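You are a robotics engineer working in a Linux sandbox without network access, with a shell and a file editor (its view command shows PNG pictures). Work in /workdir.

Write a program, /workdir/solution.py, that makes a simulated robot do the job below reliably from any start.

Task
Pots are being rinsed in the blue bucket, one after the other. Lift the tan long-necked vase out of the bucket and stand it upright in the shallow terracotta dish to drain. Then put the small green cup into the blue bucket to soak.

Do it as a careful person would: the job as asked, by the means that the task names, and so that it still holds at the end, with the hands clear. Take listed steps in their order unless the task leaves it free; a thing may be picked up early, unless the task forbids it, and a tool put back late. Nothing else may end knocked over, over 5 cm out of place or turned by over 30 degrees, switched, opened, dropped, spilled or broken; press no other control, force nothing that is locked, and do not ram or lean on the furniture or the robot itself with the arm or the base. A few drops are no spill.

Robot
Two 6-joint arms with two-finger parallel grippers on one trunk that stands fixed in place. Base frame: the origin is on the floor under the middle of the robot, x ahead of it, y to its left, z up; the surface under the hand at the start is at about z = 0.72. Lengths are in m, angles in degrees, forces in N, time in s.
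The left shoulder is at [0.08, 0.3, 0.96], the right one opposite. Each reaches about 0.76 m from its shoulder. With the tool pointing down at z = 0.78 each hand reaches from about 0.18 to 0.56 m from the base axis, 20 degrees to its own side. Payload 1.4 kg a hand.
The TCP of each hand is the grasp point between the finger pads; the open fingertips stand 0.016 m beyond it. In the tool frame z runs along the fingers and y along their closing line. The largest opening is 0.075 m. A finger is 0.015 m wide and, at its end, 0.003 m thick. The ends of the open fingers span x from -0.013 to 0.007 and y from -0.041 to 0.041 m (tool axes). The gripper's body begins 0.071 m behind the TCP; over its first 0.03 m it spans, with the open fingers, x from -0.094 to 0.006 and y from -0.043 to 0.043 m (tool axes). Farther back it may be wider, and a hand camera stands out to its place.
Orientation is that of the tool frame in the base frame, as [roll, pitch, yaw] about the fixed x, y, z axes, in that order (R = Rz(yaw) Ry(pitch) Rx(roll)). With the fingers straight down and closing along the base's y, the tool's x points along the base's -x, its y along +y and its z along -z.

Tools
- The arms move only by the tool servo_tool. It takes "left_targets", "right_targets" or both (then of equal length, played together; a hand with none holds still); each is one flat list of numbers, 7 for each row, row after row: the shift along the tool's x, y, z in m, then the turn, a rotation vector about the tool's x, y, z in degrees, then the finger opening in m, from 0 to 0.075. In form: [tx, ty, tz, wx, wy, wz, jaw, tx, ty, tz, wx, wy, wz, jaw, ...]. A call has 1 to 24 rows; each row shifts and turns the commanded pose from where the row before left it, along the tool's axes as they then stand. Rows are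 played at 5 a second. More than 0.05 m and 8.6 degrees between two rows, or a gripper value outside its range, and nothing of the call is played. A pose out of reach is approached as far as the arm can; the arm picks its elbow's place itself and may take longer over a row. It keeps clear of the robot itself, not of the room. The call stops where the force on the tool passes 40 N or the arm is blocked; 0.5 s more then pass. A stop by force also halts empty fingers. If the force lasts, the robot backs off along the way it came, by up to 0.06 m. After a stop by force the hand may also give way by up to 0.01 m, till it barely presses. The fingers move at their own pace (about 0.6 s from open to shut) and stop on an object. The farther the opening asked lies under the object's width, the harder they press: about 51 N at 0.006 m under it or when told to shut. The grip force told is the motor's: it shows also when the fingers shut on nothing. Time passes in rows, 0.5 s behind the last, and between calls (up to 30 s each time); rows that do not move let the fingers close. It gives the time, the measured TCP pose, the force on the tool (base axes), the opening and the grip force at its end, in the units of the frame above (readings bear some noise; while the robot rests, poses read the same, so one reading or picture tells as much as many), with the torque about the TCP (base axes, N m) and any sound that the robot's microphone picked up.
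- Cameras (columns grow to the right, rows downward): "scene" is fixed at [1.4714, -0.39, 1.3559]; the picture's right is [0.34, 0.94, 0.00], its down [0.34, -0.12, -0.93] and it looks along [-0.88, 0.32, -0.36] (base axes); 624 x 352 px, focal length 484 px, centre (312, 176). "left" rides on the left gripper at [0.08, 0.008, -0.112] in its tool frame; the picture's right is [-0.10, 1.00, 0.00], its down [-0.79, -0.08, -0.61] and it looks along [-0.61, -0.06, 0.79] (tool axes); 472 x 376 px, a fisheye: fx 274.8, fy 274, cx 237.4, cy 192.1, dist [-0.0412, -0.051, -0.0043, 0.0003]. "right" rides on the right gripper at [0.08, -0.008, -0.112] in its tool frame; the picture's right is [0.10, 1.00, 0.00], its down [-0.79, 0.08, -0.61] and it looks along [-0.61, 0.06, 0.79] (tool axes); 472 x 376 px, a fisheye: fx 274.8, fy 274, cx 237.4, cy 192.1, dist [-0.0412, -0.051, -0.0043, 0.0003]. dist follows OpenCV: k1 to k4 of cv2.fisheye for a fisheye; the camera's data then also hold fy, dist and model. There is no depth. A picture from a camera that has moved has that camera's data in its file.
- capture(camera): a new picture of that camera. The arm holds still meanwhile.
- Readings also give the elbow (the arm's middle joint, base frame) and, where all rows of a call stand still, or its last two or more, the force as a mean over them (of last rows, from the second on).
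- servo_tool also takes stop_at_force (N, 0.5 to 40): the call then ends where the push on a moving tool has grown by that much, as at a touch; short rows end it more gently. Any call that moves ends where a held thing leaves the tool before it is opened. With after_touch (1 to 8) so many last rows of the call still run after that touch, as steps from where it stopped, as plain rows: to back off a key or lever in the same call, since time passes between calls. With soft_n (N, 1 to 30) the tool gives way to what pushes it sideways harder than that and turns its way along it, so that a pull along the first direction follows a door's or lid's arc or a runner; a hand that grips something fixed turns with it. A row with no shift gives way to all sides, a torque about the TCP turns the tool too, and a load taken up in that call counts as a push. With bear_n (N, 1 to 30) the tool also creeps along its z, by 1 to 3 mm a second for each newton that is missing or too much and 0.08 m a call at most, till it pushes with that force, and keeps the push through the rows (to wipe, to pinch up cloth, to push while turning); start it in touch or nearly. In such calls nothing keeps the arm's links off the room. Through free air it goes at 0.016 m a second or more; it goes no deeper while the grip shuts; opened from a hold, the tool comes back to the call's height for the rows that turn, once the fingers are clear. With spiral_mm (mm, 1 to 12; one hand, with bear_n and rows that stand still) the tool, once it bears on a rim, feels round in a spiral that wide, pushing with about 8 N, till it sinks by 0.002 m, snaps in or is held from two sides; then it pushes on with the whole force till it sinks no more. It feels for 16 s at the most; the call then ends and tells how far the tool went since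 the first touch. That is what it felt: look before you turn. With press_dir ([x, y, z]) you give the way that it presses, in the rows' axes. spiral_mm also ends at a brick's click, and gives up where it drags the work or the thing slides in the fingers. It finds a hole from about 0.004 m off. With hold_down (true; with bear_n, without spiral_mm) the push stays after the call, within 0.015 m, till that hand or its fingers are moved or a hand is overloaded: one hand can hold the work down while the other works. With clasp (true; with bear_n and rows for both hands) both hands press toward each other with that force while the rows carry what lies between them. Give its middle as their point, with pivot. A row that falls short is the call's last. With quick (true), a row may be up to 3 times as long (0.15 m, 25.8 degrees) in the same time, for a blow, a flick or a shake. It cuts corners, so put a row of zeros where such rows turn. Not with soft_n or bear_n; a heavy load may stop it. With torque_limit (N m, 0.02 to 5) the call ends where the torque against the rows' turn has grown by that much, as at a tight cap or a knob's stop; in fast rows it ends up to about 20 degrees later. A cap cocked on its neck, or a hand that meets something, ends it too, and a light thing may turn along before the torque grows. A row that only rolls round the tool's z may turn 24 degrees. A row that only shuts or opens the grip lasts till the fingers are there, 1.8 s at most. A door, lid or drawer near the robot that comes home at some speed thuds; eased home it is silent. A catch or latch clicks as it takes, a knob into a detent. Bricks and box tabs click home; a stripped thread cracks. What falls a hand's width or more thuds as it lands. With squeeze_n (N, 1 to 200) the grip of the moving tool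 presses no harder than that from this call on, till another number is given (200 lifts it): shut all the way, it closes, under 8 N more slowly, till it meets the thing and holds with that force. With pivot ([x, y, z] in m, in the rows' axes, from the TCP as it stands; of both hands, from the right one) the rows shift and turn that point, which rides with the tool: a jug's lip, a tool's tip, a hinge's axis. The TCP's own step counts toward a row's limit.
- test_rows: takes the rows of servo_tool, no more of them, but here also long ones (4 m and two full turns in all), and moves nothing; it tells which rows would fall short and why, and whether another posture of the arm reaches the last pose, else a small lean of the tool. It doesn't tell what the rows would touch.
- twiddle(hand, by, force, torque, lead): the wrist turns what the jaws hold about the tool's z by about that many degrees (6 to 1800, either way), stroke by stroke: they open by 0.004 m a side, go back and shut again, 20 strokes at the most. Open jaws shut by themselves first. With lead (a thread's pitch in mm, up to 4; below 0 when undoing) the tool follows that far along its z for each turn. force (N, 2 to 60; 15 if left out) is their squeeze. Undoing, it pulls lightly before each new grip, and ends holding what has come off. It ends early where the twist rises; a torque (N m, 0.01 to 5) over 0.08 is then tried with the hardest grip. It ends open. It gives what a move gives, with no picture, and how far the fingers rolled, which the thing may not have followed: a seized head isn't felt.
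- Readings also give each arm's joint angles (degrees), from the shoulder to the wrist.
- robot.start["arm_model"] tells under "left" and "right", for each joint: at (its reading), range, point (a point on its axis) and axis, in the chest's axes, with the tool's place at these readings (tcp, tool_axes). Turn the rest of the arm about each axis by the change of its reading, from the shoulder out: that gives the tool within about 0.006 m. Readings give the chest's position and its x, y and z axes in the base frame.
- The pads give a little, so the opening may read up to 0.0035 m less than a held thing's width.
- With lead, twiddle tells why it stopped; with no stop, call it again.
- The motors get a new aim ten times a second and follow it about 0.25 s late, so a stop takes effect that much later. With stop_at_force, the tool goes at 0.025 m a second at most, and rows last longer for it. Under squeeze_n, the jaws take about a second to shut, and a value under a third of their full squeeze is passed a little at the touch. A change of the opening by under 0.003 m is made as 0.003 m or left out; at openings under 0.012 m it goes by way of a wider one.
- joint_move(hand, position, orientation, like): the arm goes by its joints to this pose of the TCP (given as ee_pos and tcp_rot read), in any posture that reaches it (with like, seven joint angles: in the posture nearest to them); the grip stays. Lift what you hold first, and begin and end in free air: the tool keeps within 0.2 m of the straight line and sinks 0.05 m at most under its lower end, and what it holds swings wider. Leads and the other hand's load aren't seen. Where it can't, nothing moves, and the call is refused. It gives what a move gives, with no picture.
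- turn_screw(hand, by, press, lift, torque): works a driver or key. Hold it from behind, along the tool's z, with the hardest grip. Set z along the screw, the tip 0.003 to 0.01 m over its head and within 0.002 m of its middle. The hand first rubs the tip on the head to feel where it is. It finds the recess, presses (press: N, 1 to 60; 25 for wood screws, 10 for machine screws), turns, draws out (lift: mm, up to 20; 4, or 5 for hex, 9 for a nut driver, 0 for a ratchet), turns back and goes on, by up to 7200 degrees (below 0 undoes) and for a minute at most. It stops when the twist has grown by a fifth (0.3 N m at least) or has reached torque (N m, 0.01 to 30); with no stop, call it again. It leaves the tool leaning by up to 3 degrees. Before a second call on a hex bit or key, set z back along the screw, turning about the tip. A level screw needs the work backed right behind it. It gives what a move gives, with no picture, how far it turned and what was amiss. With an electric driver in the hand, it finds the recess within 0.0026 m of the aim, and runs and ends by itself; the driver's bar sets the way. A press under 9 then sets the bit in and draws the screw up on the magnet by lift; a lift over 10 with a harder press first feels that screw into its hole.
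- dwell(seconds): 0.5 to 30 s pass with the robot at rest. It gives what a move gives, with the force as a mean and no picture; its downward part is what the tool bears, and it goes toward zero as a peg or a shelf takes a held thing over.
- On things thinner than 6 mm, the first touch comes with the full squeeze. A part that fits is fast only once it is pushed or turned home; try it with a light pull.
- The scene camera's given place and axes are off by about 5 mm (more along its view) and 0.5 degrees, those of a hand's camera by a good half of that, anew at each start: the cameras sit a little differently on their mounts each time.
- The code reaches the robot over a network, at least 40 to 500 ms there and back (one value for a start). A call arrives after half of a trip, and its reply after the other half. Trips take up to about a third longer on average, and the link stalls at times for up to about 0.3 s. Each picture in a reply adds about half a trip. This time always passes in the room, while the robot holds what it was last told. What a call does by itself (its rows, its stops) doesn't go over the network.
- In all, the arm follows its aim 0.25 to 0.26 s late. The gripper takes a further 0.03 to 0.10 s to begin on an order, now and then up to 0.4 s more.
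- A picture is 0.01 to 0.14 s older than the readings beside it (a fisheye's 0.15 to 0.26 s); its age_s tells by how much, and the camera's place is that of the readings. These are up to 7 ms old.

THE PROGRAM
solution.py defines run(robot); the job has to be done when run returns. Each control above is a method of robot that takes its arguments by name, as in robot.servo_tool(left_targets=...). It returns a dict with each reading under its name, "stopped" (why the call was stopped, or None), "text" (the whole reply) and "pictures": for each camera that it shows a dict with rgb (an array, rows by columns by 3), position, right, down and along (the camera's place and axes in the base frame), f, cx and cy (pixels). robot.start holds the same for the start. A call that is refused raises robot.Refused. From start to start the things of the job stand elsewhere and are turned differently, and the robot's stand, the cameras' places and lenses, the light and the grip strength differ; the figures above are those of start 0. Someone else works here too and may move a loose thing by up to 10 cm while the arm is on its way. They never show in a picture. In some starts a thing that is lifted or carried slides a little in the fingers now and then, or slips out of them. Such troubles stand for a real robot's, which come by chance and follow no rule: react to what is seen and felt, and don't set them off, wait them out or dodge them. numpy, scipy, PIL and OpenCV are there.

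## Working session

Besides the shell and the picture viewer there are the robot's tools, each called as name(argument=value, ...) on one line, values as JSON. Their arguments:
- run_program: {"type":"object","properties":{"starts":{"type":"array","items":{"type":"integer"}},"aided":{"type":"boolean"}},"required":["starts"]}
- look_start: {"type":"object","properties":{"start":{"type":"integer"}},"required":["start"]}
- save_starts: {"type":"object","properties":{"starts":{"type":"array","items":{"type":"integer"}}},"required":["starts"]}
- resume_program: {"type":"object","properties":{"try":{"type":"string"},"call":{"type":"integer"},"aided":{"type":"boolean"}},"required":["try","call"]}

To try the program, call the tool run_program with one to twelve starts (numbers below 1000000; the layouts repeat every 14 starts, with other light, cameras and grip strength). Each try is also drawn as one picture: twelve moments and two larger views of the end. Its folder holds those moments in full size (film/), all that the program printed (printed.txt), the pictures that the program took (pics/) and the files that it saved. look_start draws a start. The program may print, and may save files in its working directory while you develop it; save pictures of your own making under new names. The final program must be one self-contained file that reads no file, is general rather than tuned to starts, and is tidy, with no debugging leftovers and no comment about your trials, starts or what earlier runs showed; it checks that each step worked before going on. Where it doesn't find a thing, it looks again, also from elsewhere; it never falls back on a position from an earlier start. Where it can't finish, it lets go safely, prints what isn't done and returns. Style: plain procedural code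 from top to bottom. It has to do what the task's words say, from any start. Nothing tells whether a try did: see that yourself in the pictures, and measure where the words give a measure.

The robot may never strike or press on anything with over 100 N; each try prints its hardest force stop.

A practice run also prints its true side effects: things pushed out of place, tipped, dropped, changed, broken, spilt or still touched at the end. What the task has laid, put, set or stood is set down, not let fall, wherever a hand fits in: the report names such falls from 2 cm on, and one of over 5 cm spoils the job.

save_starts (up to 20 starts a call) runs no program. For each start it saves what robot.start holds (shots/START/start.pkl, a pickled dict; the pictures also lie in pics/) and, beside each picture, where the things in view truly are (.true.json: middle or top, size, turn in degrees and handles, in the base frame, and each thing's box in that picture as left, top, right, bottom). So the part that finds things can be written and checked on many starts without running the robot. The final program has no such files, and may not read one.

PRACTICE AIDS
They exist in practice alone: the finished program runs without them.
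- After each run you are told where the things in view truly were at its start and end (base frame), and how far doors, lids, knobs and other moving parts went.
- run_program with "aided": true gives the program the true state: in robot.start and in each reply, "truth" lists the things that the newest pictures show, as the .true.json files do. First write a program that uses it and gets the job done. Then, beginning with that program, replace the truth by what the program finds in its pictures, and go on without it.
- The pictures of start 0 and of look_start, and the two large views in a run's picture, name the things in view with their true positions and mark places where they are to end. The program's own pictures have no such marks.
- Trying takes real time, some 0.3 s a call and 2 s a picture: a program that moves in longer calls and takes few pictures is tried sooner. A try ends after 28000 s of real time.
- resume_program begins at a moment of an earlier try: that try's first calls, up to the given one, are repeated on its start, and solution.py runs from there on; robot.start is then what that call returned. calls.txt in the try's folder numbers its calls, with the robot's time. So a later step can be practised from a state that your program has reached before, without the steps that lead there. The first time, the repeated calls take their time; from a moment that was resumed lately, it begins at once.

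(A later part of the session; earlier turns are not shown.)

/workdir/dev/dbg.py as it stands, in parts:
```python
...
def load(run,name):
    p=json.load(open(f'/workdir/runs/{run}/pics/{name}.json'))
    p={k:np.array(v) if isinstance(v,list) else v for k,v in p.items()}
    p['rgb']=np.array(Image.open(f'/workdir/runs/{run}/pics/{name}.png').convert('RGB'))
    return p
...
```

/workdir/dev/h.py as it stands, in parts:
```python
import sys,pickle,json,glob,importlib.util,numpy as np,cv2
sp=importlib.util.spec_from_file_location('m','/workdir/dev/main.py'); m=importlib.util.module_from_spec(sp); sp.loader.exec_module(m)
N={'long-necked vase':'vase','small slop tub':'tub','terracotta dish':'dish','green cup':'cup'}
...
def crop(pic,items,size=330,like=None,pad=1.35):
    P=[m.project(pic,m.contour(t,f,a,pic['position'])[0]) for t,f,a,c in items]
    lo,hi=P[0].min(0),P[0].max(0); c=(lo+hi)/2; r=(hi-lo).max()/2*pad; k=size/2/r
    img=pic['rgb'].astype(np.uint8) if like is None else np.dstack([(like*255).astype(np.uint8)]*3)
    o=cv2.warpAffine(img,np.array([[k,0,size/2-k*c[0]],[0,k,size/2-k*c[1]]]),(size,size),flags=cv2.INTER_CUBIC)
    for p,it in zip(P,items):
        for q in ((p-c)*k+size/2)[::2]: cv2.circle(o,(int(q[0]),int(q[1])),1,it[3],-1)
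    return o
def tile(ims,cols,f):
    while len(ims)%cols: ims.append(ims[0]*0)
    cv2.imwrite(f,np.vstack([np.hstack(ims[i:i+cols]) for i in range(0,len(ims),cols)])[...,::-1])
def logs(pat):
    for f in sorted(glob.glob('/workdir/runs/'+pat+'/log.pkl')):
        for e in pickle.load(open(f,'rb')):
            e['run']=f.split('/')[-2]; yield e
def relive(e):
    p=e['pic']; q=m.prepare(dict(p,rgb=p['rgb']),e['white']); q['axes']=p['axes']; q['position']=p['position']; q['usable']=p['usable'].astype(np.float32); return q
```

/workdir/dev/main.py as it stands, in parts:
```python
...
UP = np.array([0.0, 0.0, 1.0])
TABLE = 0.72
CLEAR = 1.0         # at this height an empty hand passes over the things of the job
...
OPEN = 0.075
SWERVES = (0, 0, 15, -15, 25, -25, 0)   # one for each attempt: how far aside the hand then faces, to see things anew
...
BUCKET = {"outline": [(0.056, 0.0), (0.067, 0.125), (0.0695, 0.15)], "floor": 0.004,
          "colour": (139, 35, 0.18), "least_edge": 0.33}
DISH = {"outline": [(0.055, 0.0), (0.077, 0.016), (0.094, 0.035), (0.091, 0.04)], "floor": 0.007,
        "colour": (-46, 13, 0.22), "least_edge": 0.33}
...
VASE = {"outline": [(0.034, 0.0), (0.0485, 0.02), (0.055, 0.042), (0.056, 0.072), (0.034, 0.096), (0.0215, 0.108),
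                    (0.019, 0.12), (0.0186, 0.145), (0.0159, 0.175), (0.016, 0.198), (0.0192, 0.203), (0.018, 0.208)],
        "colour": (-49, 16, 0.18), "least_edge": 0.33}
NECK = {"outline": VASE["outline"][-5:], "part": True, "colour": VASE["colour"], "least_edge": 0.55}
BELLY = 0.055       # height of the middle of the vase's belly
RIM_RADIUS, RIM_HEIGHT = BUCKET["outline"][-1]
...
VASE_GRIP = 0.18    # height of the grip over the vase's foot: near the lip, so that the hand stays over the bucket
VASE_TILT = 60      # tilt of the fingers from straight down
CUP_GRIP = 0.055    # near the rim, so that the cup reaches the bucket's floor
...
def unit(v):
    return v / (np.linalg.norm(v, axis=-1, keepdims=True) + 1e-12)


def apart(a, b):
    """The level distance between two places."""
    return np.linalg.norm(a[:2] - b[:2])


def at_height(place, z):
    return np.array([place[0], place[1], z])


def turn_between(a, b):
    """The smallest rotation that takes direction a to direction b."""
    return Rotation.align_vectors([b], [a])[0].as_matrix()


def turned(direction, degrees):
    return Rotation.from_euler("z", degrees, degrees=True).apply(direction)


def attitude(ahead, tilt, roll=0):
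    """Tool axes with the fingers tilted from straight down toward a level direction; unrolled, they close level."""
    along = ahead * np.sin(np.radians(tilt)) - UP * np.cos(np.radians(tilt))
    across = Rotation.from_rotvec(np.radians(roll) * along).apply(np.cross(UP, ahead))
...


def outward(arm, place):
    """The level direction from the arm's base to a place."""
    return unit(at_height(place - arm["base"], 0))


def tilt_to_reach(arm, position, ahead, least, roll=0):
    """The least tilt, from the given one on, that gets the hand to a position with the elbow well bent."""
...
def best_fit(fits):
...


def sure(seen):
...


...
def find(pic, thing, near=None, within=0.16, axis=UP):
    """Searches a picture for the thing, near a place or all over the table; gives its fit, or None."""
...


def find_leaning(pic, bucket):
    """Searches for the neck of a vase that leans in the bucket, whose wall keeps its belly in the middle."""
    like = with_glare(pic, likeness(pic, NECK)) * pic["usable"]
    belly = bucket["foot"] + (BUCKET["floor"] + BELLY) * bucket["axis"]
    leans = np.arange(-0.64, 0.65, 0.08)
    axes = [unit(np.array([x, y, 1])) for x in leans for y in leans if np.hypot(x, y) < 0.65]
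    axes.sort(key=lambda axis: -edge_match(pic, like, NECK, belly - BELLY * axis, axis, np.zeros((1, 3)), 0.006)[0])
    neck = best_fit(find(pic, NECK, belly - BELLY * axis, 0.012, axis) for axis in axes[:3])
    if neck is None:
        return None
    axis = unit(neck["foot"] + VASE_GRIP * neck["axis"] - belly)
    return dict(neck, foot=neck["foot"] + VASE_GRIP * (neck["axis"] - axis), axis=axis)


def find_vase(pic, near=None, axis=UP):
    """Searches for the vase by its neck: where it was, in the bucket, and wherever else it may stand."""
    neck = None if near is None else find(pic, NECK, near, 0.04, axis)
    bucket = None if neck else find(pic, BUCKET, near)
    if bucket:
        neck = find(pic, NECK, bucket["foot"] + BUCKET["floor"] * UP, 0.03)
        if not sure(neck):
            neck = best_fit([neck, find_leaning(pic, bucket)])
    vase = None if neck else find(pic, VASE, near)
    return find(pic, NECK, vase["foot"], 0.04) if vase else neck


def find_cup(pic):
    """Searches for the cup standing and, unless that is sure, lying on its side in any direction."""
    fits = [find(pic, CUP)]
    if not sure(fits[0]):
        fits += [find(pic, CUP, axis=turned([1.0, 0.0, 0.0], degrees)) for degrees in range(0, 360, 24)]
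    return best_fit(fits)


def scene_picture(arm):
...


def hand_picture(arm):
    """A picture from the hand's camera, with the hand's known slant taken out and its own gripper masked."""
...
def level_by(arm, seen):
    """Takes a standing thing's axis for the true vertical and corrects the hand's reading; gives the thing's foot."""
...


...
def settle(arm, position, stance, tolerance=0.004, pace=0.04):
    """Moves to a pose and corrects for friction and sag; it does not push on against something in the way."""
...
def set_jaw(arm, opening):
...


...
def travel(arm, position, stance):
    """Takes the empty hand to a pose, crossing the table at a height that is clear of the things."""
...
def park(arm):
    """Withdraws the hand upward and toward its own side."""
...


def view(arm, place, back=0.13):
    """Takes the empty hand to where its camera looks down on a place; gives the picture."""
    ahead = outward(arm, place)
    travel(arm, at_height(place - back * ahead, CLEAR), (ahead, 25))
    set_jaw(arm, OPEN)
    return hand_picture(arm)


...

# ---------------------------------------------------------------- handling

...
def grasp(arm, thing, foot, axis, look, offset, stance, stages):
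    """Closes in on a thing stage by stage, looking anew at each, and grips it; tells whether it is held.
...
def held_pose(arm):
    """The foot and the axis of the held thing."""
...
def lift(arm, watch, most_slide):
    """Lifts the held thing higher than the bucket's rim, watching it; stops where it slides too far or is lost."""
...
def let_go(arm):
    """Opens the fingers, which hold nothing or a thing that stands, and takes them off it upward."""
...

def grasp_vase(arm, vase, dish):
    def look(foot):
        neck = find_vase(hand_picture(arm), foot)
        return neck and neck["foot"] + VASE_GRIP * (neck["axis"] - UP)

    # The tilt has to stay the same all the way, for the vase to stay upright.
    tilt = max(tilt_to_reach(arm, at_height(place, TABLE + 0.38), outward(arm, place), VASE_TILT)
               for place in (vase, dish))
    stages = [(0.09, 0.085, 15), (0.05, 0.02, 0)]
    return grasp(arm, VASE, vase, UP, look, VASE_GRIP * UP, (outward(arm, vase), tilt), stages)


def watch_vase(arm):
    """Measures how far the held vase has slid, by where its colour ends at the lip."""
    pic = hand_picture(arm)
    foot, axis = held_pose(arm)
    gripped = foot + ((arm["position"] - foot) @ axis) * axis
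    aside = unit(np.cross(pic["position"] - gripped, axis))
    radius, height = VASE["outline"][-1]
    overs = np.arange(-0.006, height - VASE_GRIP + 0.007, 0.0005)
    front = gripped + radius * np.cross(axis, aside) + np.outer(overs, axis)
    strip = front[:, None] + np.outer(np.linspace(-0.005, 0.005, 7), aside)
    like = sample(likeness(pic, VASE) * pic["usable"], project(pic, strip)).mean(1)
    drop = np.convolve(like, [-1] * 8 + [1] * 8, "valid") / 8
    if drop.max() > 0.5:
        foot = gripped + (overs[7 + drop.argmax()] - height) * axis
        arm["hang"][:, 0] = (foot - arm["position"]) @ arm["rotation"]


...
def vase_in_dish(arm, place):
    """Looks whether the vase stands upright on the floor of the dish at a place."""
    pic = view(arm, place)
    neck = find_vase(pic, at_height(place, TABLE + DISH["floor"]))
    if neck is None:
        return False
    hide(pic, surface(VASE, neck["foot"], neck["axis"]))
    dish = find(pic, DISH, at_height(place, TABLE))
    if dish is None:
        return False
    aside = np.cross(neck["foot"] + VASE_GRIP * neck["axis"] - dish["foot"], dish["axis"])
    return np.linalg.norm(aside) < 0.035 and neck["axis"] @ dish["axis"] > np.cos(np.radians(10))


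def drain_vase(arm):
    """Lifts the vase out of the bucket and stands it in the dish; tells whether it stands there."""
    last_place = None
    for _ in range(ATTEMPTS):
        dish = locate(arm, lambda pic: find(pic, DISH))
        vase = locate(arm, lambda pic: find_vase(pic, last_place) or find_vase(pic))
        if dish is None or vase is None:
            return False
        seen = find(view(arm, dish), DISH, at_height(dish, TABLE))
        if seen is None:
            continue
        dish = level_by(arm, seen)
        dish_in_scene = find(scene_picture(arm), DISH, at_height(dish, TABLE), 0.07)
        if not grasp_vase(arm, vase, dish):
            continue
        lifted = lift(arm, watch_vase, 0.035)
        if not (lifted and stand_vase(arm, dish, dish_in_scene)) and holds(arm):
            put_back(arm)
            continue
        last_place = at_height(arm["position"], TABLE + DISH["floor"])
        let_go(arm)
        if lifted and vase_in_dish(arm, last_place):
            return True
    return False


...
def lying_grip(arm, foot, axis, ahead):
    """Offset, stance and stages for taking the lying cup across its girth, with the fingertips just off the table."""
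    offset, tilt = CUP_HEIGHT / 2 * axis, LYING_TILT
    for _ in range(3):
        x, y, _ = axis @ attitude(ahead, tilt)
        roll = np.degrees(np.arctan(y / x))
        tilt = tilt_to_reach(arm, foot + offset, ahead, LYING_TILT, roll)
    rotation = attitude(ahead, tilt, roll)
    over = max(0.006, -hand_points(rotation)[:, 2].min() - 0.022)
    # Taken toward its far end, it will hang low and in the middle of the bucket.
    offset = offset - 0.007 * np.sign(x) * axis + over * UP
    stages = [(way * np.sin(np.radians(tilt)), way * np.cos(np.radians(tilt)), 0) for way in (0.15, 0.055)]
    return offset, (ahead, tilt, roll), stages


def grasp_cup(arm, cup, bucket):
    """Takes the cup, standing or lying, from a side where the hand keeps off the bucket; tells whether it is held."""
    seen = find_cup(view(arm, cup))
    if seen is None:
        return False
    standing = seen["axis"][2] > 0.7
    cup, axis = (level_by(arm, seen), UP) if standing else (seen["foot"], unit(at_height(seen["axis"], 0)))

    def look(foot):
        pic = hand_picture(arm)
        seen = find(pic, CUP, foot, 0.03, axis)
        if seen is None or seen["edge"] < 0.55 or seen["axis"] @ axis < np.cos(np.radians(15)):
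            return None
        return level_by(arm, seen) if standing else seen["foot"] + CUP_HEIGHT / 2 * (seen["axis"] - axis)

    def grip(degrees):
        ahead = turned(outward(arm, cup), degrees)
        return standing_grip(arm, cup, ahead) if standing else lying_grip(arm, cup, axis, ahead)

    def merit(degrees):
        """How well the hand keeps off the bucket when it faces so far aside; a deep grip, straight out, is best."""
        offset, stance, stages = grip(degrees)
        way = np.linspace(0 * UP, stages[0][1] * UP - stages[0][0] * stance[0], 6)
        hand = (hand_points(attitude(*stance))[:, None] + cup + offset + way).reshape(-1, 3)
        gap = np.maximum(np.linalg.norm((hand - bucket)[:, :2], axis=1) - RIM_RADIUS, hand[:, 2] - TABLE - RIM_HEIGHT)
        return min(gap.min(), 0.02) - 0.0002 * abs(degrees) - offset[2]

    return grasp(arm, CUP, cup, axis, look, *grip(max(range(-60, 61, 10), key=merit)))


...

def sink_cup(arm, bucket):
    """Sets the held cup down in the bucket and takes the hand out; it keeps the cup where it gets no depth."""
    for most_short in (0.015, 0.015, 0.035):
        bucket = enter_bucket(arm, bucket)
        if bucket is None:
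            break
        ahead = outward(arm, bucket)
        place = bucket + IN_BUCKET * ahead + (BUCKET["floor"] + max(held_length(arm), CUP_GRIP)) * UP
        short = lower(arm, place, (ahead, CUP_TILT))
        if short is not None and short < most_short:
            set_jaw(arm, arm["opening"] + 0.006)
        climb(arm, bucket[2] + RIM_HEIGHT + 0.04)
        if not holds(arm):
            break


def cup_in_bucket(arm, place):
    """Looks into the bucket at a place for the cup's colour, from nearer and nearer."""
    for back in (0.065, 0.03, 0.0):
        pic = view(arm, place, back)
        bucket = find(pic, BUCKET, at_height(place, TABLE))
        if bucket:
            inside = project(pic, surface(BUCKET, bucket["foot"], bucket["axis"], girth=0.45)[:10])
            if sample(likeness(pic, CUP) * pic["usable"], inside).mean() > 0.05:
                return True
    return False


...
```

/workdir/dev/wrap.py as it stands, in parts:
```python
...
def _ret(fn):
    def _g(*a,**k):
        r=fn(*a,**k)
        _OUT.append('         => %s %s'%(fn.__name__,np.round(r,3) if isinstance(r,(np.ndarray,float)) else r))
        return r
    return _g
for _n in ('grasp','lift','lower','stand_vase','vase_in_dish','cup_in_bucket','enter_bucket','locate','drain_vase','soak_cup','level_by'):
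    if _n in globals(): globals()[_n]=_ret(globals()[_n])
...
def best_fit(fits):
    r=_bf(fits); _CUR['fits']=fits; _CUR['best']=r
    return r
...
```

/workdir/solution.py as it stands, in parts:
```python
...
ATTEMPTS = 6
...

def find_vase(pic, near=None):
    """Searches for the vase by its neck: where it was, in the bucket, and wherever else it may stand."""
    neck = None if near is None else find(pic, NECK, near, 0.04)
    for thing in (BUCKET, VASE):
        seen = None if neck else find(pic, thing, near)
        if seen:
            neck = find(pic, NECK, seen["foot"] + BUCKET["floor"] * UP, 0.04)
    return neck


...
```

```bash
cd /workdir && python3 - <<'E'
s=open('dev/main.py').read()
def rep(a,b,n=1):
    global s
    assert s.count(a)==n,(a,s.count(a))
    s=s.replace(a,b)
def between(a,b,new):
    global s
    s=s[:s.index(a)]+new+s[s.index(b):]

rep('''def turn_between(a, b):''','''def angle_between(a, b):
    return np.degrees(np.arccos(np.clip(a @ b, -1, 1)))


def turn_between(a, b):''')
rep('''def outward(arm, place):
    """The level direction from the arm's base to a place."""
    return unit(at_height(place - arm["base"], 0))
''','''def roll_across(axis, ahead, tilt):
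    """The roll at which the fingers close across an axis."""
    x, y, _ = axis @ attitude(ahead, tilt)
    return np.degrees(np.arctan(y / x))


def outward(arm, place, swerve=0):
    """The level direction from the arm's base to a place, turned aside by so many degrees."""
    return turned(unit(at_height(place - arm["base"], 0)), swerve)
''')
between("def view(arm","# ---------------------------------------------------------------- handling",'''def view(arm, place, swerve=0, back=0.13, roll=0):
    """Takes the empty hand to where its camera looks down on a place; gives the picture."""
    ahead = outward(arm, place, swerve)
    travel(arm, at_height(place - back * ahead, CLEAR), (ahead, 25, roll))
    set_jaw(arm, OPEN)
    return hand_picture(arm)


def locate(arm, look):
    """Looks in the scene camera's picture, then in the hand camera's from several lookouts; gives a fit, or None."""
    seen = look(scene_picture(arm))
    side = np.sign(arm["base"][1])
    for x, y in ((0.6, 0.2), (0.52, 0.0), (0.42, 0.15), (0.45, 0.35), (0.62, 0.35)):
        seen = seen or look(view(arm, np.array([x, side * y, TABLE])))
    if seen is None:
        park(arm)
        seen = look(scene_picture(arm))
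    return seen


''')
between("def grasp_vase(","def watch_vase(",'''def grasp_vase(arm, vase, axis, stance):
    """Takes the vase by its neck, which is to lie along an axis; tells whether it is held."""
    def look(foot):
        neck = find_vase(hand_picture(arm), foot, axis)
        if neck is None or angle_between(neck["axis"], axis) > MOST_LEAN + 5:
            return None
        return neck["foot"] + VASE_GRIP * (neck["axis"] - axis)

    foot = vase["foot"] + VASE_GRIP * (vase["axis"] - axis)
    return grasp(arm, VASE, foot, axis, look, VASE_GRIP * axis, stance, [(0.09, 0.085, 15), (0.05, 0.02, 0)])


def right_vase(arm, vase, swerve):
    """Takes a vase that leans in the bucket, turns it upright about its belly and lets it stand."""
    ahead = outward(arm, vase["foot"], swerve)
    tilt = round((angle_between(vase["axis"], ahead) + 20) / 2)
    if grasp_vase(arm, vase, vase["axis"], (ahead, tilt, roll_across(vase["axis"], ahead, tilt))):
        foot, axis = held_pose(arm)
        belly, upright = foot + BELLY * axis, turn_between(axis, UP)
        along = upright @ arm["rotation"][:, 2]
        stance = unit(at_height(along, 0)), round(angle_between(along, -UP))
        settle(arm, belly + upright @ (arm["position"] - belly), stance, pace=0.01)
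        let_go(arm)


''')
rep('''neck["axis"] @ dish["axis"] > np.cos(np.radians(10))''','''angle_between(neck["axis"], dish["axis"]) < MOST_LEAN''')
rep('''seen["axis"] @ axis < np.cos(np.radians(15))''','''angle_between(seen["axis"], axis) > 15''')
between('''    for _ in range(ATTEMPTS):
        dish = locate''','''        lifted = lift(arm, watch_vase''','''    for swerve in SWERVES:
        dish = locate(arm, lambda pic: find(pic, DISH))
        vase = locate(arm, lambda pic: find_vase(pic, last_place) or find_vase(pic))
        if dish is None or vase is None:
            return False
        if angle_between(vase["axis"], UP) > MOST_LEAN:
            right_vase(arm, vase, swerve)
            continue
        dish = find(view(arm, dish["foot"], swerve), DISH, at_height(dish["foot"], TABLE))
        if dish is None:
            continue
        dish = level_by(arm, dish)
        dish_in_scene = find(scene_picture(arm), DISH, at_height(dish, TABLE), 0.07)
        # The tilt has to stay the same all the way, for the vase to stay upright.
        ahead = outward(arm, vase["foot"], swerve)
        tilt = max(tilt_to_reach(arm, at_height(place, TABLE + 0.38), facing, VASE_TILT)
                   for place, facing in ((vase["foot"], ahead), (dish, outward(arm, dish))))
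        if not grasp_vase(arm, vase, UP, (ahead, tilt)):
            continue
''')
rep('''        x, y, _ = axis @ attitude(ahead, tilt)
        roll = np.degrees(np.arctan(y / x))
        tilt = tilt_to_reach''','''        roll = roll_across(axis, ahead, tilt)
        tilt = tilt_to_reach''')
rep("0.007 * np.sign(x) * axis","0.007 * np.sign(axis @ rotation[:, 0]) * axis")
rep("def grasp_cup(arm, cup, bucket):","def grasp_cup(arm, cup, bucket, swerve):")
rep("seen = find_cup(view(arm, cup))","seen = find_cup(view(arm, cup, swerve))")
rep("ahead = turned(outward(arm, cup), degrees)","ahead = outward(arm, cup, degrees)")
rep('''when it faces so far aside; a deep grip, straight out, is best."""''','''when it faces so far aside; a deep grip is best."""''')
rep("0.0002 * abs(degrees) -","0.0002 * abs(degrees - swerve) -")
rep('''    """Looks into the bucket at a place for the cup's colour, from nearer and nearer."""
    for back in (0.065, 0.03, 0.0):
        pic = view(arm, place, back)
''','''    """Looks into the bucket at a place for the cup's colour; rolled aside, the camera looks down more steeply."""
    for back, roll in ((0.05, 70), (0.02, 70), (0.03, -70)):
        pic = view(arm, place, 0, back, roll)
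''')
between('''    for _ in range(ATTEMPTS):
        bucket = locate''','''            sink_cup(arm, bucket)
''','''    for swerve in SWERVES:
        bucket = locate(arm, lambda pic: find(pic, BUCKET))
        if bucket is None:
            return False
        bucket, cup = bucket["foot"], locate(arm, find_cup)
        if cup is None or apart(cup["foot"], bucket) < RIM_RADIUS:
            return cup_in_bucket(arm, bucket)
        if grasp_cup(arm, cup["foot"], bucket, swerve) and lift(arm, watch_cup, 0.011):
''')
rep("VASE_TILT = 60 ","MOST_LEAN = 10      # up to this lean the vase counts as upright\nVASE_TILT = 60 ")
open('dev/main.py','w').write(s)

w=open('dev/wrap.py').read()
w=w.replace("np.round(r,3) if isinstance(r,(np.ndarray,float)) else r))","np.round(r,3) if isinstance(r,(np.ndarray,float)) else (r['foot'].round(3),r['axis'].round(2)) if isinstance(r,dict) else r))")
w=w.replace("'soak_cup','level_by')","'soak_cup','level_by','find_leaning')")
w=w.replace("    r=_bf(fits); _CUR['fits']=fits","    fits=list(fits); r=_bf(fits); _CUR['fits']=fits")
open('dev/wrap.py','w').write(w)
E
cat > dev/f8.py <<'E'
import sys,time; sys.path.insert(0,'/workdir/dev')
from h import *
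seen=set(); ims=[]
for run in sys.argv[1:]:
  for e in logs(run):
    t=e['truth'].get('vase')
    if e['thing']=='NECK' and t and 8<t[1]<45 and (e['run'],e['n']) not in seen:
        seen.add((e['run'],e['n'])); p=relive(e); t0=time.time(); r=m.find_vase(p)
        tub=np.array(e['truth']['tub'][0]); d=np.array(t[0])-tub; az=np.arctan2(d[1],d[0]); ta=np.array([np.cos(az),np.sin(az),0])*np.sin(np.radians(t[1]))+m.UP*np.cos(np.radians(t[1]))
        print(e['run'],e['n'],e['cam'],e['chain'][-20:],'true',ta.round(2),r and (r['axis'].round(2),round(r['edge'],2),'angle err %.0f'%m.angle_between(ta,r['axis'])),'%.1fs'%(time.time()-t0))
        if r: ims.append(crop(p,[(m.NECK,r['foot'],r['axis'],(0,255,0))],250,pad=2.5))
        if len(seen)>13: break
tile(ims,7,'/workdir/dev/z.png')
E
python3 dev/f8.py 011_start28 037_start48
```

```text
011_start28 91 scene locate/find_vase true [-0.43 -0.15  0.89] (array([ 0.25, -0.17,  0.95]), np.float64(0.72), 'angle err 40') 2.5s
011_start28 98 left vase/grasp/find_vase true [-0.43 -0.16  0.89] (array([-0.4 , -0.09,  0.91]), np.float64(0.95), 'angle err 4') 2.6s
011_start28 101 scene locate/find_vase true [-0.43 -0.16  0.89] (array([-0.33, -0.14,  0.94]), np.float64(0.83), 'angle err 6') 2.3s
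011_start28 108 left vase/grasp/find_vase true [-0.43 -0.16  0.89] (array([-0.41, -0.06,  0.91]), np.float64(0.93), 'angle err 6') 2.4s
011_start28 111 scene locate/find_vase true [-0.43 -0.16  0.89] (array([-0.32, -0.14,  0.94]), np.float64(0.83), 'angle err 6') 1.9s
011_start28 117 left vase/grasp/find_vase true [-0.43 -0.16  0.89] (array([-0.41, -0.08,  0.91]), np.float64(0.93), 'angle err 5') 2.2s
011_start28 120 scene locate/find_vase true [-0.43 -0.16  0.89] (array([-0.12, -0.16,  0.98]), np.float64(0.66), 'angle err 18') 1.9s
011_start28 127 left vase/grasp/find_vase true [-0.43 -0.16  0.89] (array([-0.41, -0.08,  0.91]), np.float64(0.93), 'angle err 5') 1.7s
011_start28 130 scene locate/find_vase true [-0.43 -0.16  0.89] (array([-0.29, -0.14,  0.95]), np.float64(0.78), 'angle err 8') 1.5s
011_start28 137 left vase/grasp/find_vase true [-0.43 -0.16  0.89] (array([-0.41, -0.07,  0.91]), np.float64(0.96), 'angle err 5') 1.9s
037_start48 30 scene locate/find_vase true [-0.1   0.46  0.88] (array([0.11, 0.31, 0.94]), np.float64(0.69), 'angle err 15') 2.2s
037_start48 33 left locate/find_vase true [-0.1   0.46  0.88] None 3.6s
037_start48 35 left locate/find_vase true [-0.1   0.46  0.88] (array([-0.04,  0.42,  0.91]), np.float64(0.75), 'angle err 4') 2.0s
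037_start48 37 left locate/find_vase true [-0.1   0.46  0.88] (array([-0.12,  0.43,  0.89]), np.float64(0.93), 'angle err 2') 2.6s
```

```bash
cd /workdir && python3 - <<'E'
s=open('dev/main.py').read()
def rep(a,b,n=1):
    global s
    assert s.count(a)==n,(a,s.count(a))
    s=s.replace(a,b)
def between(a,b,new):
    global s
    s=s[:s.index(a)]+new+s[s.index(b):]
rep('''def find_leaning(pic, bucket):
    """Searches for the neck of a vase that leans in the bucket, whose wall keeps its belly in the middle."""''','''def find_neck_in(pic, bucket):
    """Searches for the neck of the vase in the bucket: the wall keeps the belly in the middle, but lets it lean."""''')
between("def find_vase(","def find_cup(",'''def find_vase(pic, near=None):
    """Searches for the vase by its neck: in the bucket and, unless that is sure, wherever else it may stand."""
    bucket = find(pic, BUCKET, near)
    neck = bucket and find_neck_in(pic, bucket)
    vase = None if sure(neck) else find(pic, VASE, near)
    return best_fit([neck, vase and find(pic, NECK, vase["foot"], 0.04)])


''')
rep('''        neck = find_vase(hand_picture(arm), foot, axis)
''','''        pic = hand_picture(arm)
        neck = find(pic, NECK, foot, 0.04, axis) or find_vase(pic, foot)
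''')
rep('''angle_between(neck["axis"], axis) > MOST_LEAN + 5:''','''angle_between(neck["axis"], axis) > MOST_LEAN:''')
rep('''    neck = find_vase(pic, at_height(place, TABLE + DISH["floor"]))
''','''    neck = find(pic, NECK, at_height(place, TABLE + DISH["floor"]), 0.05)
''')
between('''    last_place = None
''','''        # The tilt has to stay the same all the way''','''    for swerve in SWERVES:
        dish, vase = locate(arm, lambda pic: find(pic, DISH)), locate(arm, find_vase)
        if dish is None or vase is None:
            return False
        dish = find(view(arm, dish["foot"], swerve), DISH, at_height(dish["foot"], TABLE))
        if dish is None:
            continue
        dish = level_by(arm, dish)
        dish_in_scene = find(scene_picture(arm), DISH, at_height(dish, TABLE), 0.07)
        vase = find_vase(view(arm, vase["foot"], swerve, 0.1), at_height(vase["foot"], TABLE))
        if vase is None:
            continue
        if angle_between(vase["axis"], UP) > MOST_LEAN:
            right_vase(arm, vase, swerve)
            continue
''')
rep('''        last_place = at_height(arm["position"], TABLE + DISH["floor"])
        let_go(arm)
        if lifted and vase_in_dish(arm, last_place):''','''        place = arm["position"]
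        let_go(arm)
        if lifted and vase_in_dish(arm, place):''')
rep("MOST_LEAN = 10 ","MOST_LEAN = 13 ")
open('dev/main.py','w').write(s)
w=open('dev/wrap.py').read().replace("'find_leaning'","'find_neck_in','find_vase'"); open('dev/wrap.py','w').write(w)
E
cat > dev/f9.py <<'E'
import sys,time; sys.path.insert(0,'/workdir/dev')
from h import *
for f in sorted(glob.glob('/workdir/dev/set/0[13][178]*.pkl')):
    es=pickle.load(open(f,'rb')); o=es[0]['run']
    for cam in ('scene','left'):
        e=[e for e in es if e['thing']=='NECK' and e['cam']==cam]
        if not e: continue
        e=e[0]; t=e['truth']['vase']; p=relive(e); r=m.find_vase(p,None if cam=='scene' else np.array([*t[0][:2],0.72]))
        o+=' | '+('e%.2f lean %2.0f %s'%(r['edge'],m.angle_between(r['axis'],m.UP),((r['foot']-t[0])[:2]*1000).round()) if r else 'NONE')
    print(o)
E
python3 dev/f9.py
```

```text
011_start20 | e0.64 lean  7 [-7. 13.] | e0.89 lean  2 [-6.  7.]
011_start21 | e1.00 lean  2 [14.  2.] | e0.95 lean  1 [-6. -6.]
011_start22 | e0.95 lean  5 [ 8. -5.] | e0.96 lean  2 [-15.  -3.]
011_start23 | e0.98 lean  3 [5. 1.] | e1.00 lean  2 [-3. 11.]
011_start24 | e0.95 lean  2 [-1. -3.] | e1.00 lean  1 [3. 7.]
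011_start25 | e0.99 lean  1 [10. -7.] | e1.00 lean  2 [-4. -0.]
011_start26 | e0.98 lean  5 [13.  7.] | e0.95 lean  1 [-7. -8.]
011_start27 | e0.87 lean  2 [12.  5.] | e0.95 lean  2 [4. 4.]
011_start28 | e0.94 lean  3 [ 4. -1.] | e0.97 lean  1 [ -0. -14.]
011_start29 | e0.98 lean  3 [18.  3.] | e0.95 lean  3 [-21.  -2.]
011_start30 | e0.93 lean  3 [16.  3.] | e0.96 lean  0 [1. 4.]
011_start31 | e1.00 lean  2 [15. 13.] | e0.95 lean  1 [-7. -0.]
018_start22 | e0.95 lean  5 [ 8. -5.] | e0.98 lean  1 [-13.  -7.]
018_start23 | e0.98 lean  3 [5. 1.] | e0.99 lean  2 [-2. 10.]
018_start25 | e0.99 lean  1 [10. -7.] | e1.00 lean  2 [-2.  3.]
018_start28 | e0.94 lean  3 [ 4. -1.] | e0.94 lean  1 [ -1. -17.]
018_start30 | e0.93 lean  3 [16.  3.] | e0.97 lean  0 [-1.  4.]
018_start32 | e1.00 lean  2 [ 17. -17.] | e0.94 lean  2 [ -3. -10.]
018_start33 | e0.98 lean  1 [ 1. -8.] | e0.98 lean  2 [-7. -7.]
018_start34 | e0.95 lean  6 [3. 9.] | e0.82 lean  3 [-6.  8.]
018_start35 | e0.99 lean  1 [4. 6.] | e0.95 lean  3 [-8.  2.]
018_start36 | e0.87 lean 11 [ 5. -4.] | e1.00 lean  1 [-12.  -5.]
018_start37 | e0.84 lean 10 [29. -7.] | e0.98 lean  1 [ 5. 15.]
018_start38 | e1.00 lean  2 [9. 0.] | e1.00 lean  2 [-2.  8.]
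037_start39 | e0.98 lean  4 [ 8. -0.] | e0.98 lean  1 [-2.  1.]
037_start40 | e0.88 lean  4 [ 7. 10.] | e0.79 lean  1 [-6. -5.]
037_start41 | e1.00 lean  3 [16. 14.] | e1.00 lean  1 [-3.  9.]
037_start42 | e0.99 lean  4 [16. 12.] | e0.98 lean  3 [1. 4.]
037_start43 | e1.00 lean  3 [ 5. -1.] | e1.00 lean  1 [-5.  0.]
037_start44 | e0.98 lean  2 [11. -9.] | e1.00 lean  2 [1. 1.]
037_start45 | e0.97 lean  5 [-12.   2.] | e1.00 lean  0 [-5. -2.]
037_start46 | e0.92 lean  4 [-5. 11.] | e1.00 lean  2 [-5. -6.]
037_start47 | e1.00 lean  2 [11.  2.] | e1.00 lean  2 [ -3. -21.]
037_start48 | e0.96 lean  5 [3. 9.] | e0.90 lean  2 [-9.  6.]
037_start49 | e0.94 lean  5 [14. -8.] | e0.99 lean  1 [-5.  0.]
037_start50 | e0.99 lean  2 [23. -8.] | e0.88 lean  1 [ -5. -10.]
```

```bash
cd /workdir && sed -i 's/^MOST_LEAN = 13 /MOST_LEAN = 10 /' dev/main.py && cat dev/main.py dev/wrap.py > solution.py && python3 -c "import ast;ast.parse(open('solution.py').read())" && python3 -m pyflakes dev/main.py 2>&1 | head
```

```text
python3.13: No module named pyflakes
```

run_program(starts=[40,42,46,47,48,50], aided=true)

```text
start 40: the program ran to its end; ended at 201 s after 136 calls; force stops 0; side effects: none; picture: runs/038_start40/film.png
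truly, at the start (base frame, m): long-necked vase middle [0.5, 0.02, 0.829], turned -90.0 degrees; terracotta dish middle [0.519, 0.24, 0.74], turned -163.0 degrees; green cup middle [0.609, -0.227, 0.751], turned 95.0 degrees; small slop tub middle [0.5, 0.022, 0.795], turned -90.0 degrees; wooden rib middle [0.483, -0.397, 0.723], turned -90.0 degrees; wooden modeling stick middle [0.645, -0.388, 0.724], turned -85.0 degrees; rubber kidney rib middle [0.679, -0.23, 0.723], turned -110.0 degrees; water pail middle [0.728, 0.358, 0.907], turned -90.0 degrees; banding wheel head middle [0.78, -0.418, 0.796], turned to -0.0 degrees (shut 0.0, open 360.0); throwing sponge middle [0.68, -0.04, 0.732]; wheel speed knob middle [0.722, 0.565, 0.836], turned to 0.0 degrees (shut 0.0, open 200.0); banding wheel middle [0.78, -0.418, 0.749], turned -90.0 degrees
truly, at the end (base frame, m): long-necked vase middle [0.525, 0.241, 0.831], turned -65.0 degrees; terracotta dish middle [0.519, 0.24, 0.74], turned -163.0 degrees; green cup middle [0.514, 0.033, 0.755], turned 126.0 degrees; small slop tub middle [0.504, 0.025, 0.795], turned -93.0 degrees; wooden rib middle [0.483, -0.397, 0.723], turned -90.0 degrees; water pail middle [0.728, 0.358, 0.907], turned -90.0 degrees
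truly, parts that move: banding wheel head turns from 0 (shut) to 360 (open) degrees: -0 at the start, -0 to -0 on the way, -0 at the end; wheel speed knob turns from 0 (shut) to 200 (open) degrees: 0 at the start, 0 to 0 on the way, 0 at the end; mister trigger turns from 0 (shut) to 20 (open) degrees: -0 at the start, -0 to -0 on the way, -0 at the end
Done.

start 42: the program ran to its end; ended at 161 s after 129 calls; force stops 0; side effects: none; picture: runs/038_start42/film.png
truly, at the start (base frame, m): long-necked vase middle [0.439, -0.032, 0.829], turned -90.0 degrees; terracotta dish middle [0.471, 0.285, 0.74], turned -75.0 degrees; green cup middle [0.608, -0.14, 0.751], turned -13.0 degrees; small slop tub middle [0.439, -0.03, 0.795], turned -90.0 degrees; wooden rib middle [0.422, -0.449, 0.723], turned -90.0 degrees; rubber kidney rib middle [0.618, -0.282, 0.723], turned -110.0 degrees; wooden modeling stick middle [0.584, -0.44, 0.724], turned -85.0 degrees; water pail middle [0.728, 0.358, 0.907], turned -90.0 degrees; banding wheel head middle [0.719, -0.47, 0.796], turned to -0.0 degrees (shut 0.0, open 360.0); banding wheel middle [0.719, -0.47, 0.749], turned -90.0 degrees; throwing sponge middle [0.68, -0.04, 0.732]; wheel speed knob middle [0.722, 0.565, 0.836], turned to 0.0 degrees (shut 0.0, open 200.0)
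truly, at the end (base frame, m): long-necked vase middle [0.479, 0.294, 0.831], turned -48.0 degrees; terracotta dish middle [0.471, 0.285, 0.74], turned -75.0 degrees; green cup middle [0.46, -0.02, 0.755], turned -4.0 degrees; small slop tub middle [0.444, -0.03, 0.795], turned -90.0 degrees; wooden rib middle [0.422, -0.449, 0.723], turned -90.0 degrees; wooden modeling stick middle [0.584, -0.44, 0.724], turned -85.0 degrees; rubber kidney rib middle [0.618, -0.282, 0.723], turned -110.0 degrees; water pail middle [0.728, 0.358, 0.907], turned -90.0 degrees
truly, parts that move: banding wheel head turns from 0 (shut) to 360 (open) degrees: -0 at the start, -0 to -0 on the way, -0 at the end; wheel speed knob turns from 0 (shut) to 200 (open) degrees: 0 at the start, 0 to 0 on the way, 0 at the end; wheel direction switch turns from 14 (shut) to -14 (open) degrees: 14 at the start, 14 to 14 on the way, 14 at the end
Done.

start 46: the program ran to its end; ended at 241 s after 192 calls; force stops 0; side effects: spilled 4 ml or g; something was spilt; picture: runs/038_start46/film.png
truly, at the start (base frame, m): long-necked vase middle [0.55, 0.01, 0.829], turned -90.0 degrees; terracotta dish middle [0.491, 0.226, 0.74], turned -75.0 degrees; green cup middle [0.689, -0.122, 0.751], turned 138.0 degrees; small slop tub middle [0.55, 0.012, 0.795], turned -90.0 degrees; wooden rib middle [0.533, -0.407, 0.723], turned -90.0 degrees; wooden modeling stick middle [0.695, -0.398, 0.724], turned -85.0 degrees; rubber kidney rib middle [0.729, -0.24, 0.723], turned -110.0 degrees; water pail middle [0.778, 0.358, 0.907], turned -90.0 degrees; throwing sponge middle [0.73, -0.04, 0.732]
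truly, at the end (base frame, m): long-necked vase middle [0.518, 0.234, 0.831], turned -57.0 degrees; terracotta dish middle [0.491, 0.226, 0.74], turned -75.0 degrees; small slop tub middle [0.57, 0.011, 0.795], turned -78.0 degrees; wooden rib middle [0.533, -0.407, 0.723], turned -90.0 degrees
truly, parts that move: wheel speed knob turns from 0 (shut) to 200 (open) degrees: 0 at the start, 0 to 0 on the way, 0 at the end; banding wheel head turns from 0 (shut) to 360 (open) degrees: -0 at the start, -0 to -0 on the way, -0 at the end
Done.

start 47: the program ran to its end; ended at 196 s after 155 calls; force stops 0; side effects: none; picture: runs/038_start47/film.png
truly, at the start (base frame, m): long-necked vase middle [0.433, -0.082, 0.829], turned -90.0 degrees; terracotta dish middle [0.481, 0.129, 0.74], turned 19.0 degrees; green cup middle [0.603, -0.163, 0.751], turned -121.0 degrees; small slop tub middle [0.433, -0.08, 0.795], turned -90.0 degrees; wooden rib middle [0.416, -0.499, 0.723], turned -90.0 degrees; rubber kidney rib middle [0.612, -0.332, 0.723], turned -110.0 degrees; wooden modeling stick middle [0.578, -0.49, 0.724], turned -85.0 degrees; water pail middle [0.728, 0.308, 0.907], turned -90.0 degrees; throwing sponge middle [0.68, -0.09, 0.732]; wheel speed knob middle [0.722, 0.515, 0.836], turned to 0.0 degrees (shut 0.0, open 200.0); banding wheel head middle [0.713, -0.52, 0.796], turned to -0.0 degrees (shut 0.0, open 360.0); banding wheel middle [0.713, -0.52, 0.749], turned -90.0 degrees; wheel direction switch middle [0.703, 0.597, 0.828], turned to 14.0 degrees (shut 14.0, open -14.0)
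truly, at the end (base frame, m): long-necked vase middle [0.481, 0.13, 0.831], turned -66.0 degrees; terracotta dish middle [0.481, 0.129, 0.74], turned 19.0 degrees; green cup middle [0.45, -0.067, 0.755], turned -80.0 degrees; small slop tub middle [0.436, -0.075, 0.795], turned -94.0 degrees; wooden rib middle [0.416, -0.499, 0.723], turned -90.0 degrees; wooden modeling stick middle [0.578, -0.49, 0.724], turned -85.0 degrees; rubber kidney rib middle [0.612, -0.332, 0.723], turned -110.0 degrees
truly, parts that move: wheel speed knob turns from 0 (shut) to 200 (open) degrees: 0 at the start, 0 to 0 on the way, 0 at the end; banding wheel head turns from 0 (shut) to 360 (open) degrees: -0 at the start, -0 to -0 on the way, -0 at the end; wheel direction switch turns from 14 (shut) to -14 (open) degrees: 14 at the start, 14 to 14 on the way, 14 at the end
Done.

start 48: the program ran to its end; ended at 202 s after 151 calls; force stops 0; side effects: none; picture: runs/038_start48/film.png
truly, at the start (base frame, m): long-necked vase middle [0.5, 0.01, 0.829], turned -90.0 degrees; terracotta dish middle [0.475, 0.401, 0.74], turned -107.0 degrees; green cup middle [0.604, -0.227, 0.751], turned 82.0 degrees; small slop tub middle [0.5, 0.012, 0.795], turned -90.0 degrees; wooden rib middle [0.483, -0.407, 0.723], turned -90.0 degrees; wooden modeling stick middle [0.645, -0.398, 0.724], turned -85.0 degrees; rubber kidney rib middle [0.679, -0.24, 0.723], turned -110.0 degrees; water pail middle [0.728, 0.358, 0.907], turned -90.0 degrees; throwing sponge middle [0.68, -0.04, 0.732]; banding wheel head middle [0.78, -0.428, 0.796], turned to -0.0 degrees (shut 0.0, open 360.0); wheel speed knob middle [0.722, 0.565, 0.836], turned to 0.0 degrees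 (shut 0.0, open 200.0); banding wheel middle [0.78, -0.428, 0.749], turned -90.0 degrees
truly, at the end (base frame, m): long-necked vase middle [0.475, 0.396, 0.831], turned -36.0 degrees; terracotta dish middle [0.475, 0.401, 0.74], turned -107.0 degrees; green cup middle [0.523, 0.024, 0.755], turned 110.0 degrees; small slop tub middle [0.505, 0.013, 0.795], turned -92.0 degrees; wooden rib middle [0.483, -0.407, 0.723], turned -90.0 degrees; water pail middle [0.728, 0.358, 0.907], turned -90.0 degrees
truly, parts that move: banding wheel head turns from 0 (shut) to 360 (open) degrees: -0 at the start, -0 to -0 on the way, -0 at the end; wheel speed knob turns from 0 (shut) to 200 (open) degrees: 0 at the start, 0 to 0 on the way, 0 at the end; wheel direction switch turns from 14 (shut) to -14 (open) degrees: 14 at the start, 14 to 14 on the way, 14 at the end; wheel power switch turns from 14 (shut) to -14 (open) degrees: 14 at the start, 14 to 14 on the way, 14 at the end; mister trigger turns from 0 (shut) to 20 (open) degrees: -0 at the start, -0 to -0 on the way, -0 at the end
Done.

start 50: the program ran to its end; ended at 186 s after 131 calls; force stops 0; side effects: none; picture: runs/038_start50/film.png
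truly, at the start (base frame, m): long-necked vase middle [0.441, -0.032, 0.829], turned -90.0 degrees; terracotta dish middle [0.465, 0.188, 0.74], turned -29.0 degrees; green cup middle [0.68, -0.141, 0.751], turned 72.0 degrees; small slop tub middle [0.441, -0.03, 0.795], turned -90.0 degrees; wooden rib middle [0.424, -0.449, 0.723], turned -90.0 degrees; rubber kidney rib middle [0.62, -0.282, 0.723], turned -110.0 degrees; wooden modeling stick middle [0.586, -0.44, 0.724], turned -85.0 degrees; water pail middle [0.728, 0.358, 0.907], turned -90.0 degrees; banding wheel head middle [0.721, -0.47, 0.796], turned to -0.0 degrees (shut 0.0, open 360.0); banding wheel middle [0.721, -0.47, 0.749], turned -90.0 degrees; throwing sponge middle [0.68, -0.04, 0.732]; wheel speed knob middle [0.722, 0.565, 0.836], turned to 0.0 degrees (shut 0.0, open 200.0)
truly, at the end (base frame, m): long-necked vase middle [0.477, 0.183, 0.831], turned -64.0 degrees; terracotta dish middle [0.465, 0.188, 0.74], turned -29.0 degrees; green cup middle [0.45, -0.026, 0.755], turned 127.0 degrees; small slop tub middle [0.445, -0.028, 0.795], turned -89.0 degrees; wooden rib middle [0.424, -0.449, 0.723], turned -90.0 degrees; wooden modeling stick middle [0.586, -0.44, 0.724], turned -85.0 degrees; rubber kidney rib middle [0.62, -0.282, 0.723], turned -110.0 degrees; water pail middle [0.728, 0.358, 0.907], turned -90.0 degrees
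truly, parts that move: banding wheel head turns from 0 (shut) to 360 (open) degrees: -0 at the start, -0 to -0 on the way, -0 at the end; wheel speed knob turns from 0 (shut) to 200 (open) degrees: 0 at the start, 0 to 0 on the way, 0 at the end; mister trigger turns from 0 (shut) to 20 (open) degrees: -0 at the start, -0 to -0 on the way, -0 at the end; clay scale tare button slides from 0 (shut) to 2 (open) mm: -0 at the start, -0 to -0 on the way, -0 at the end
Done.
```

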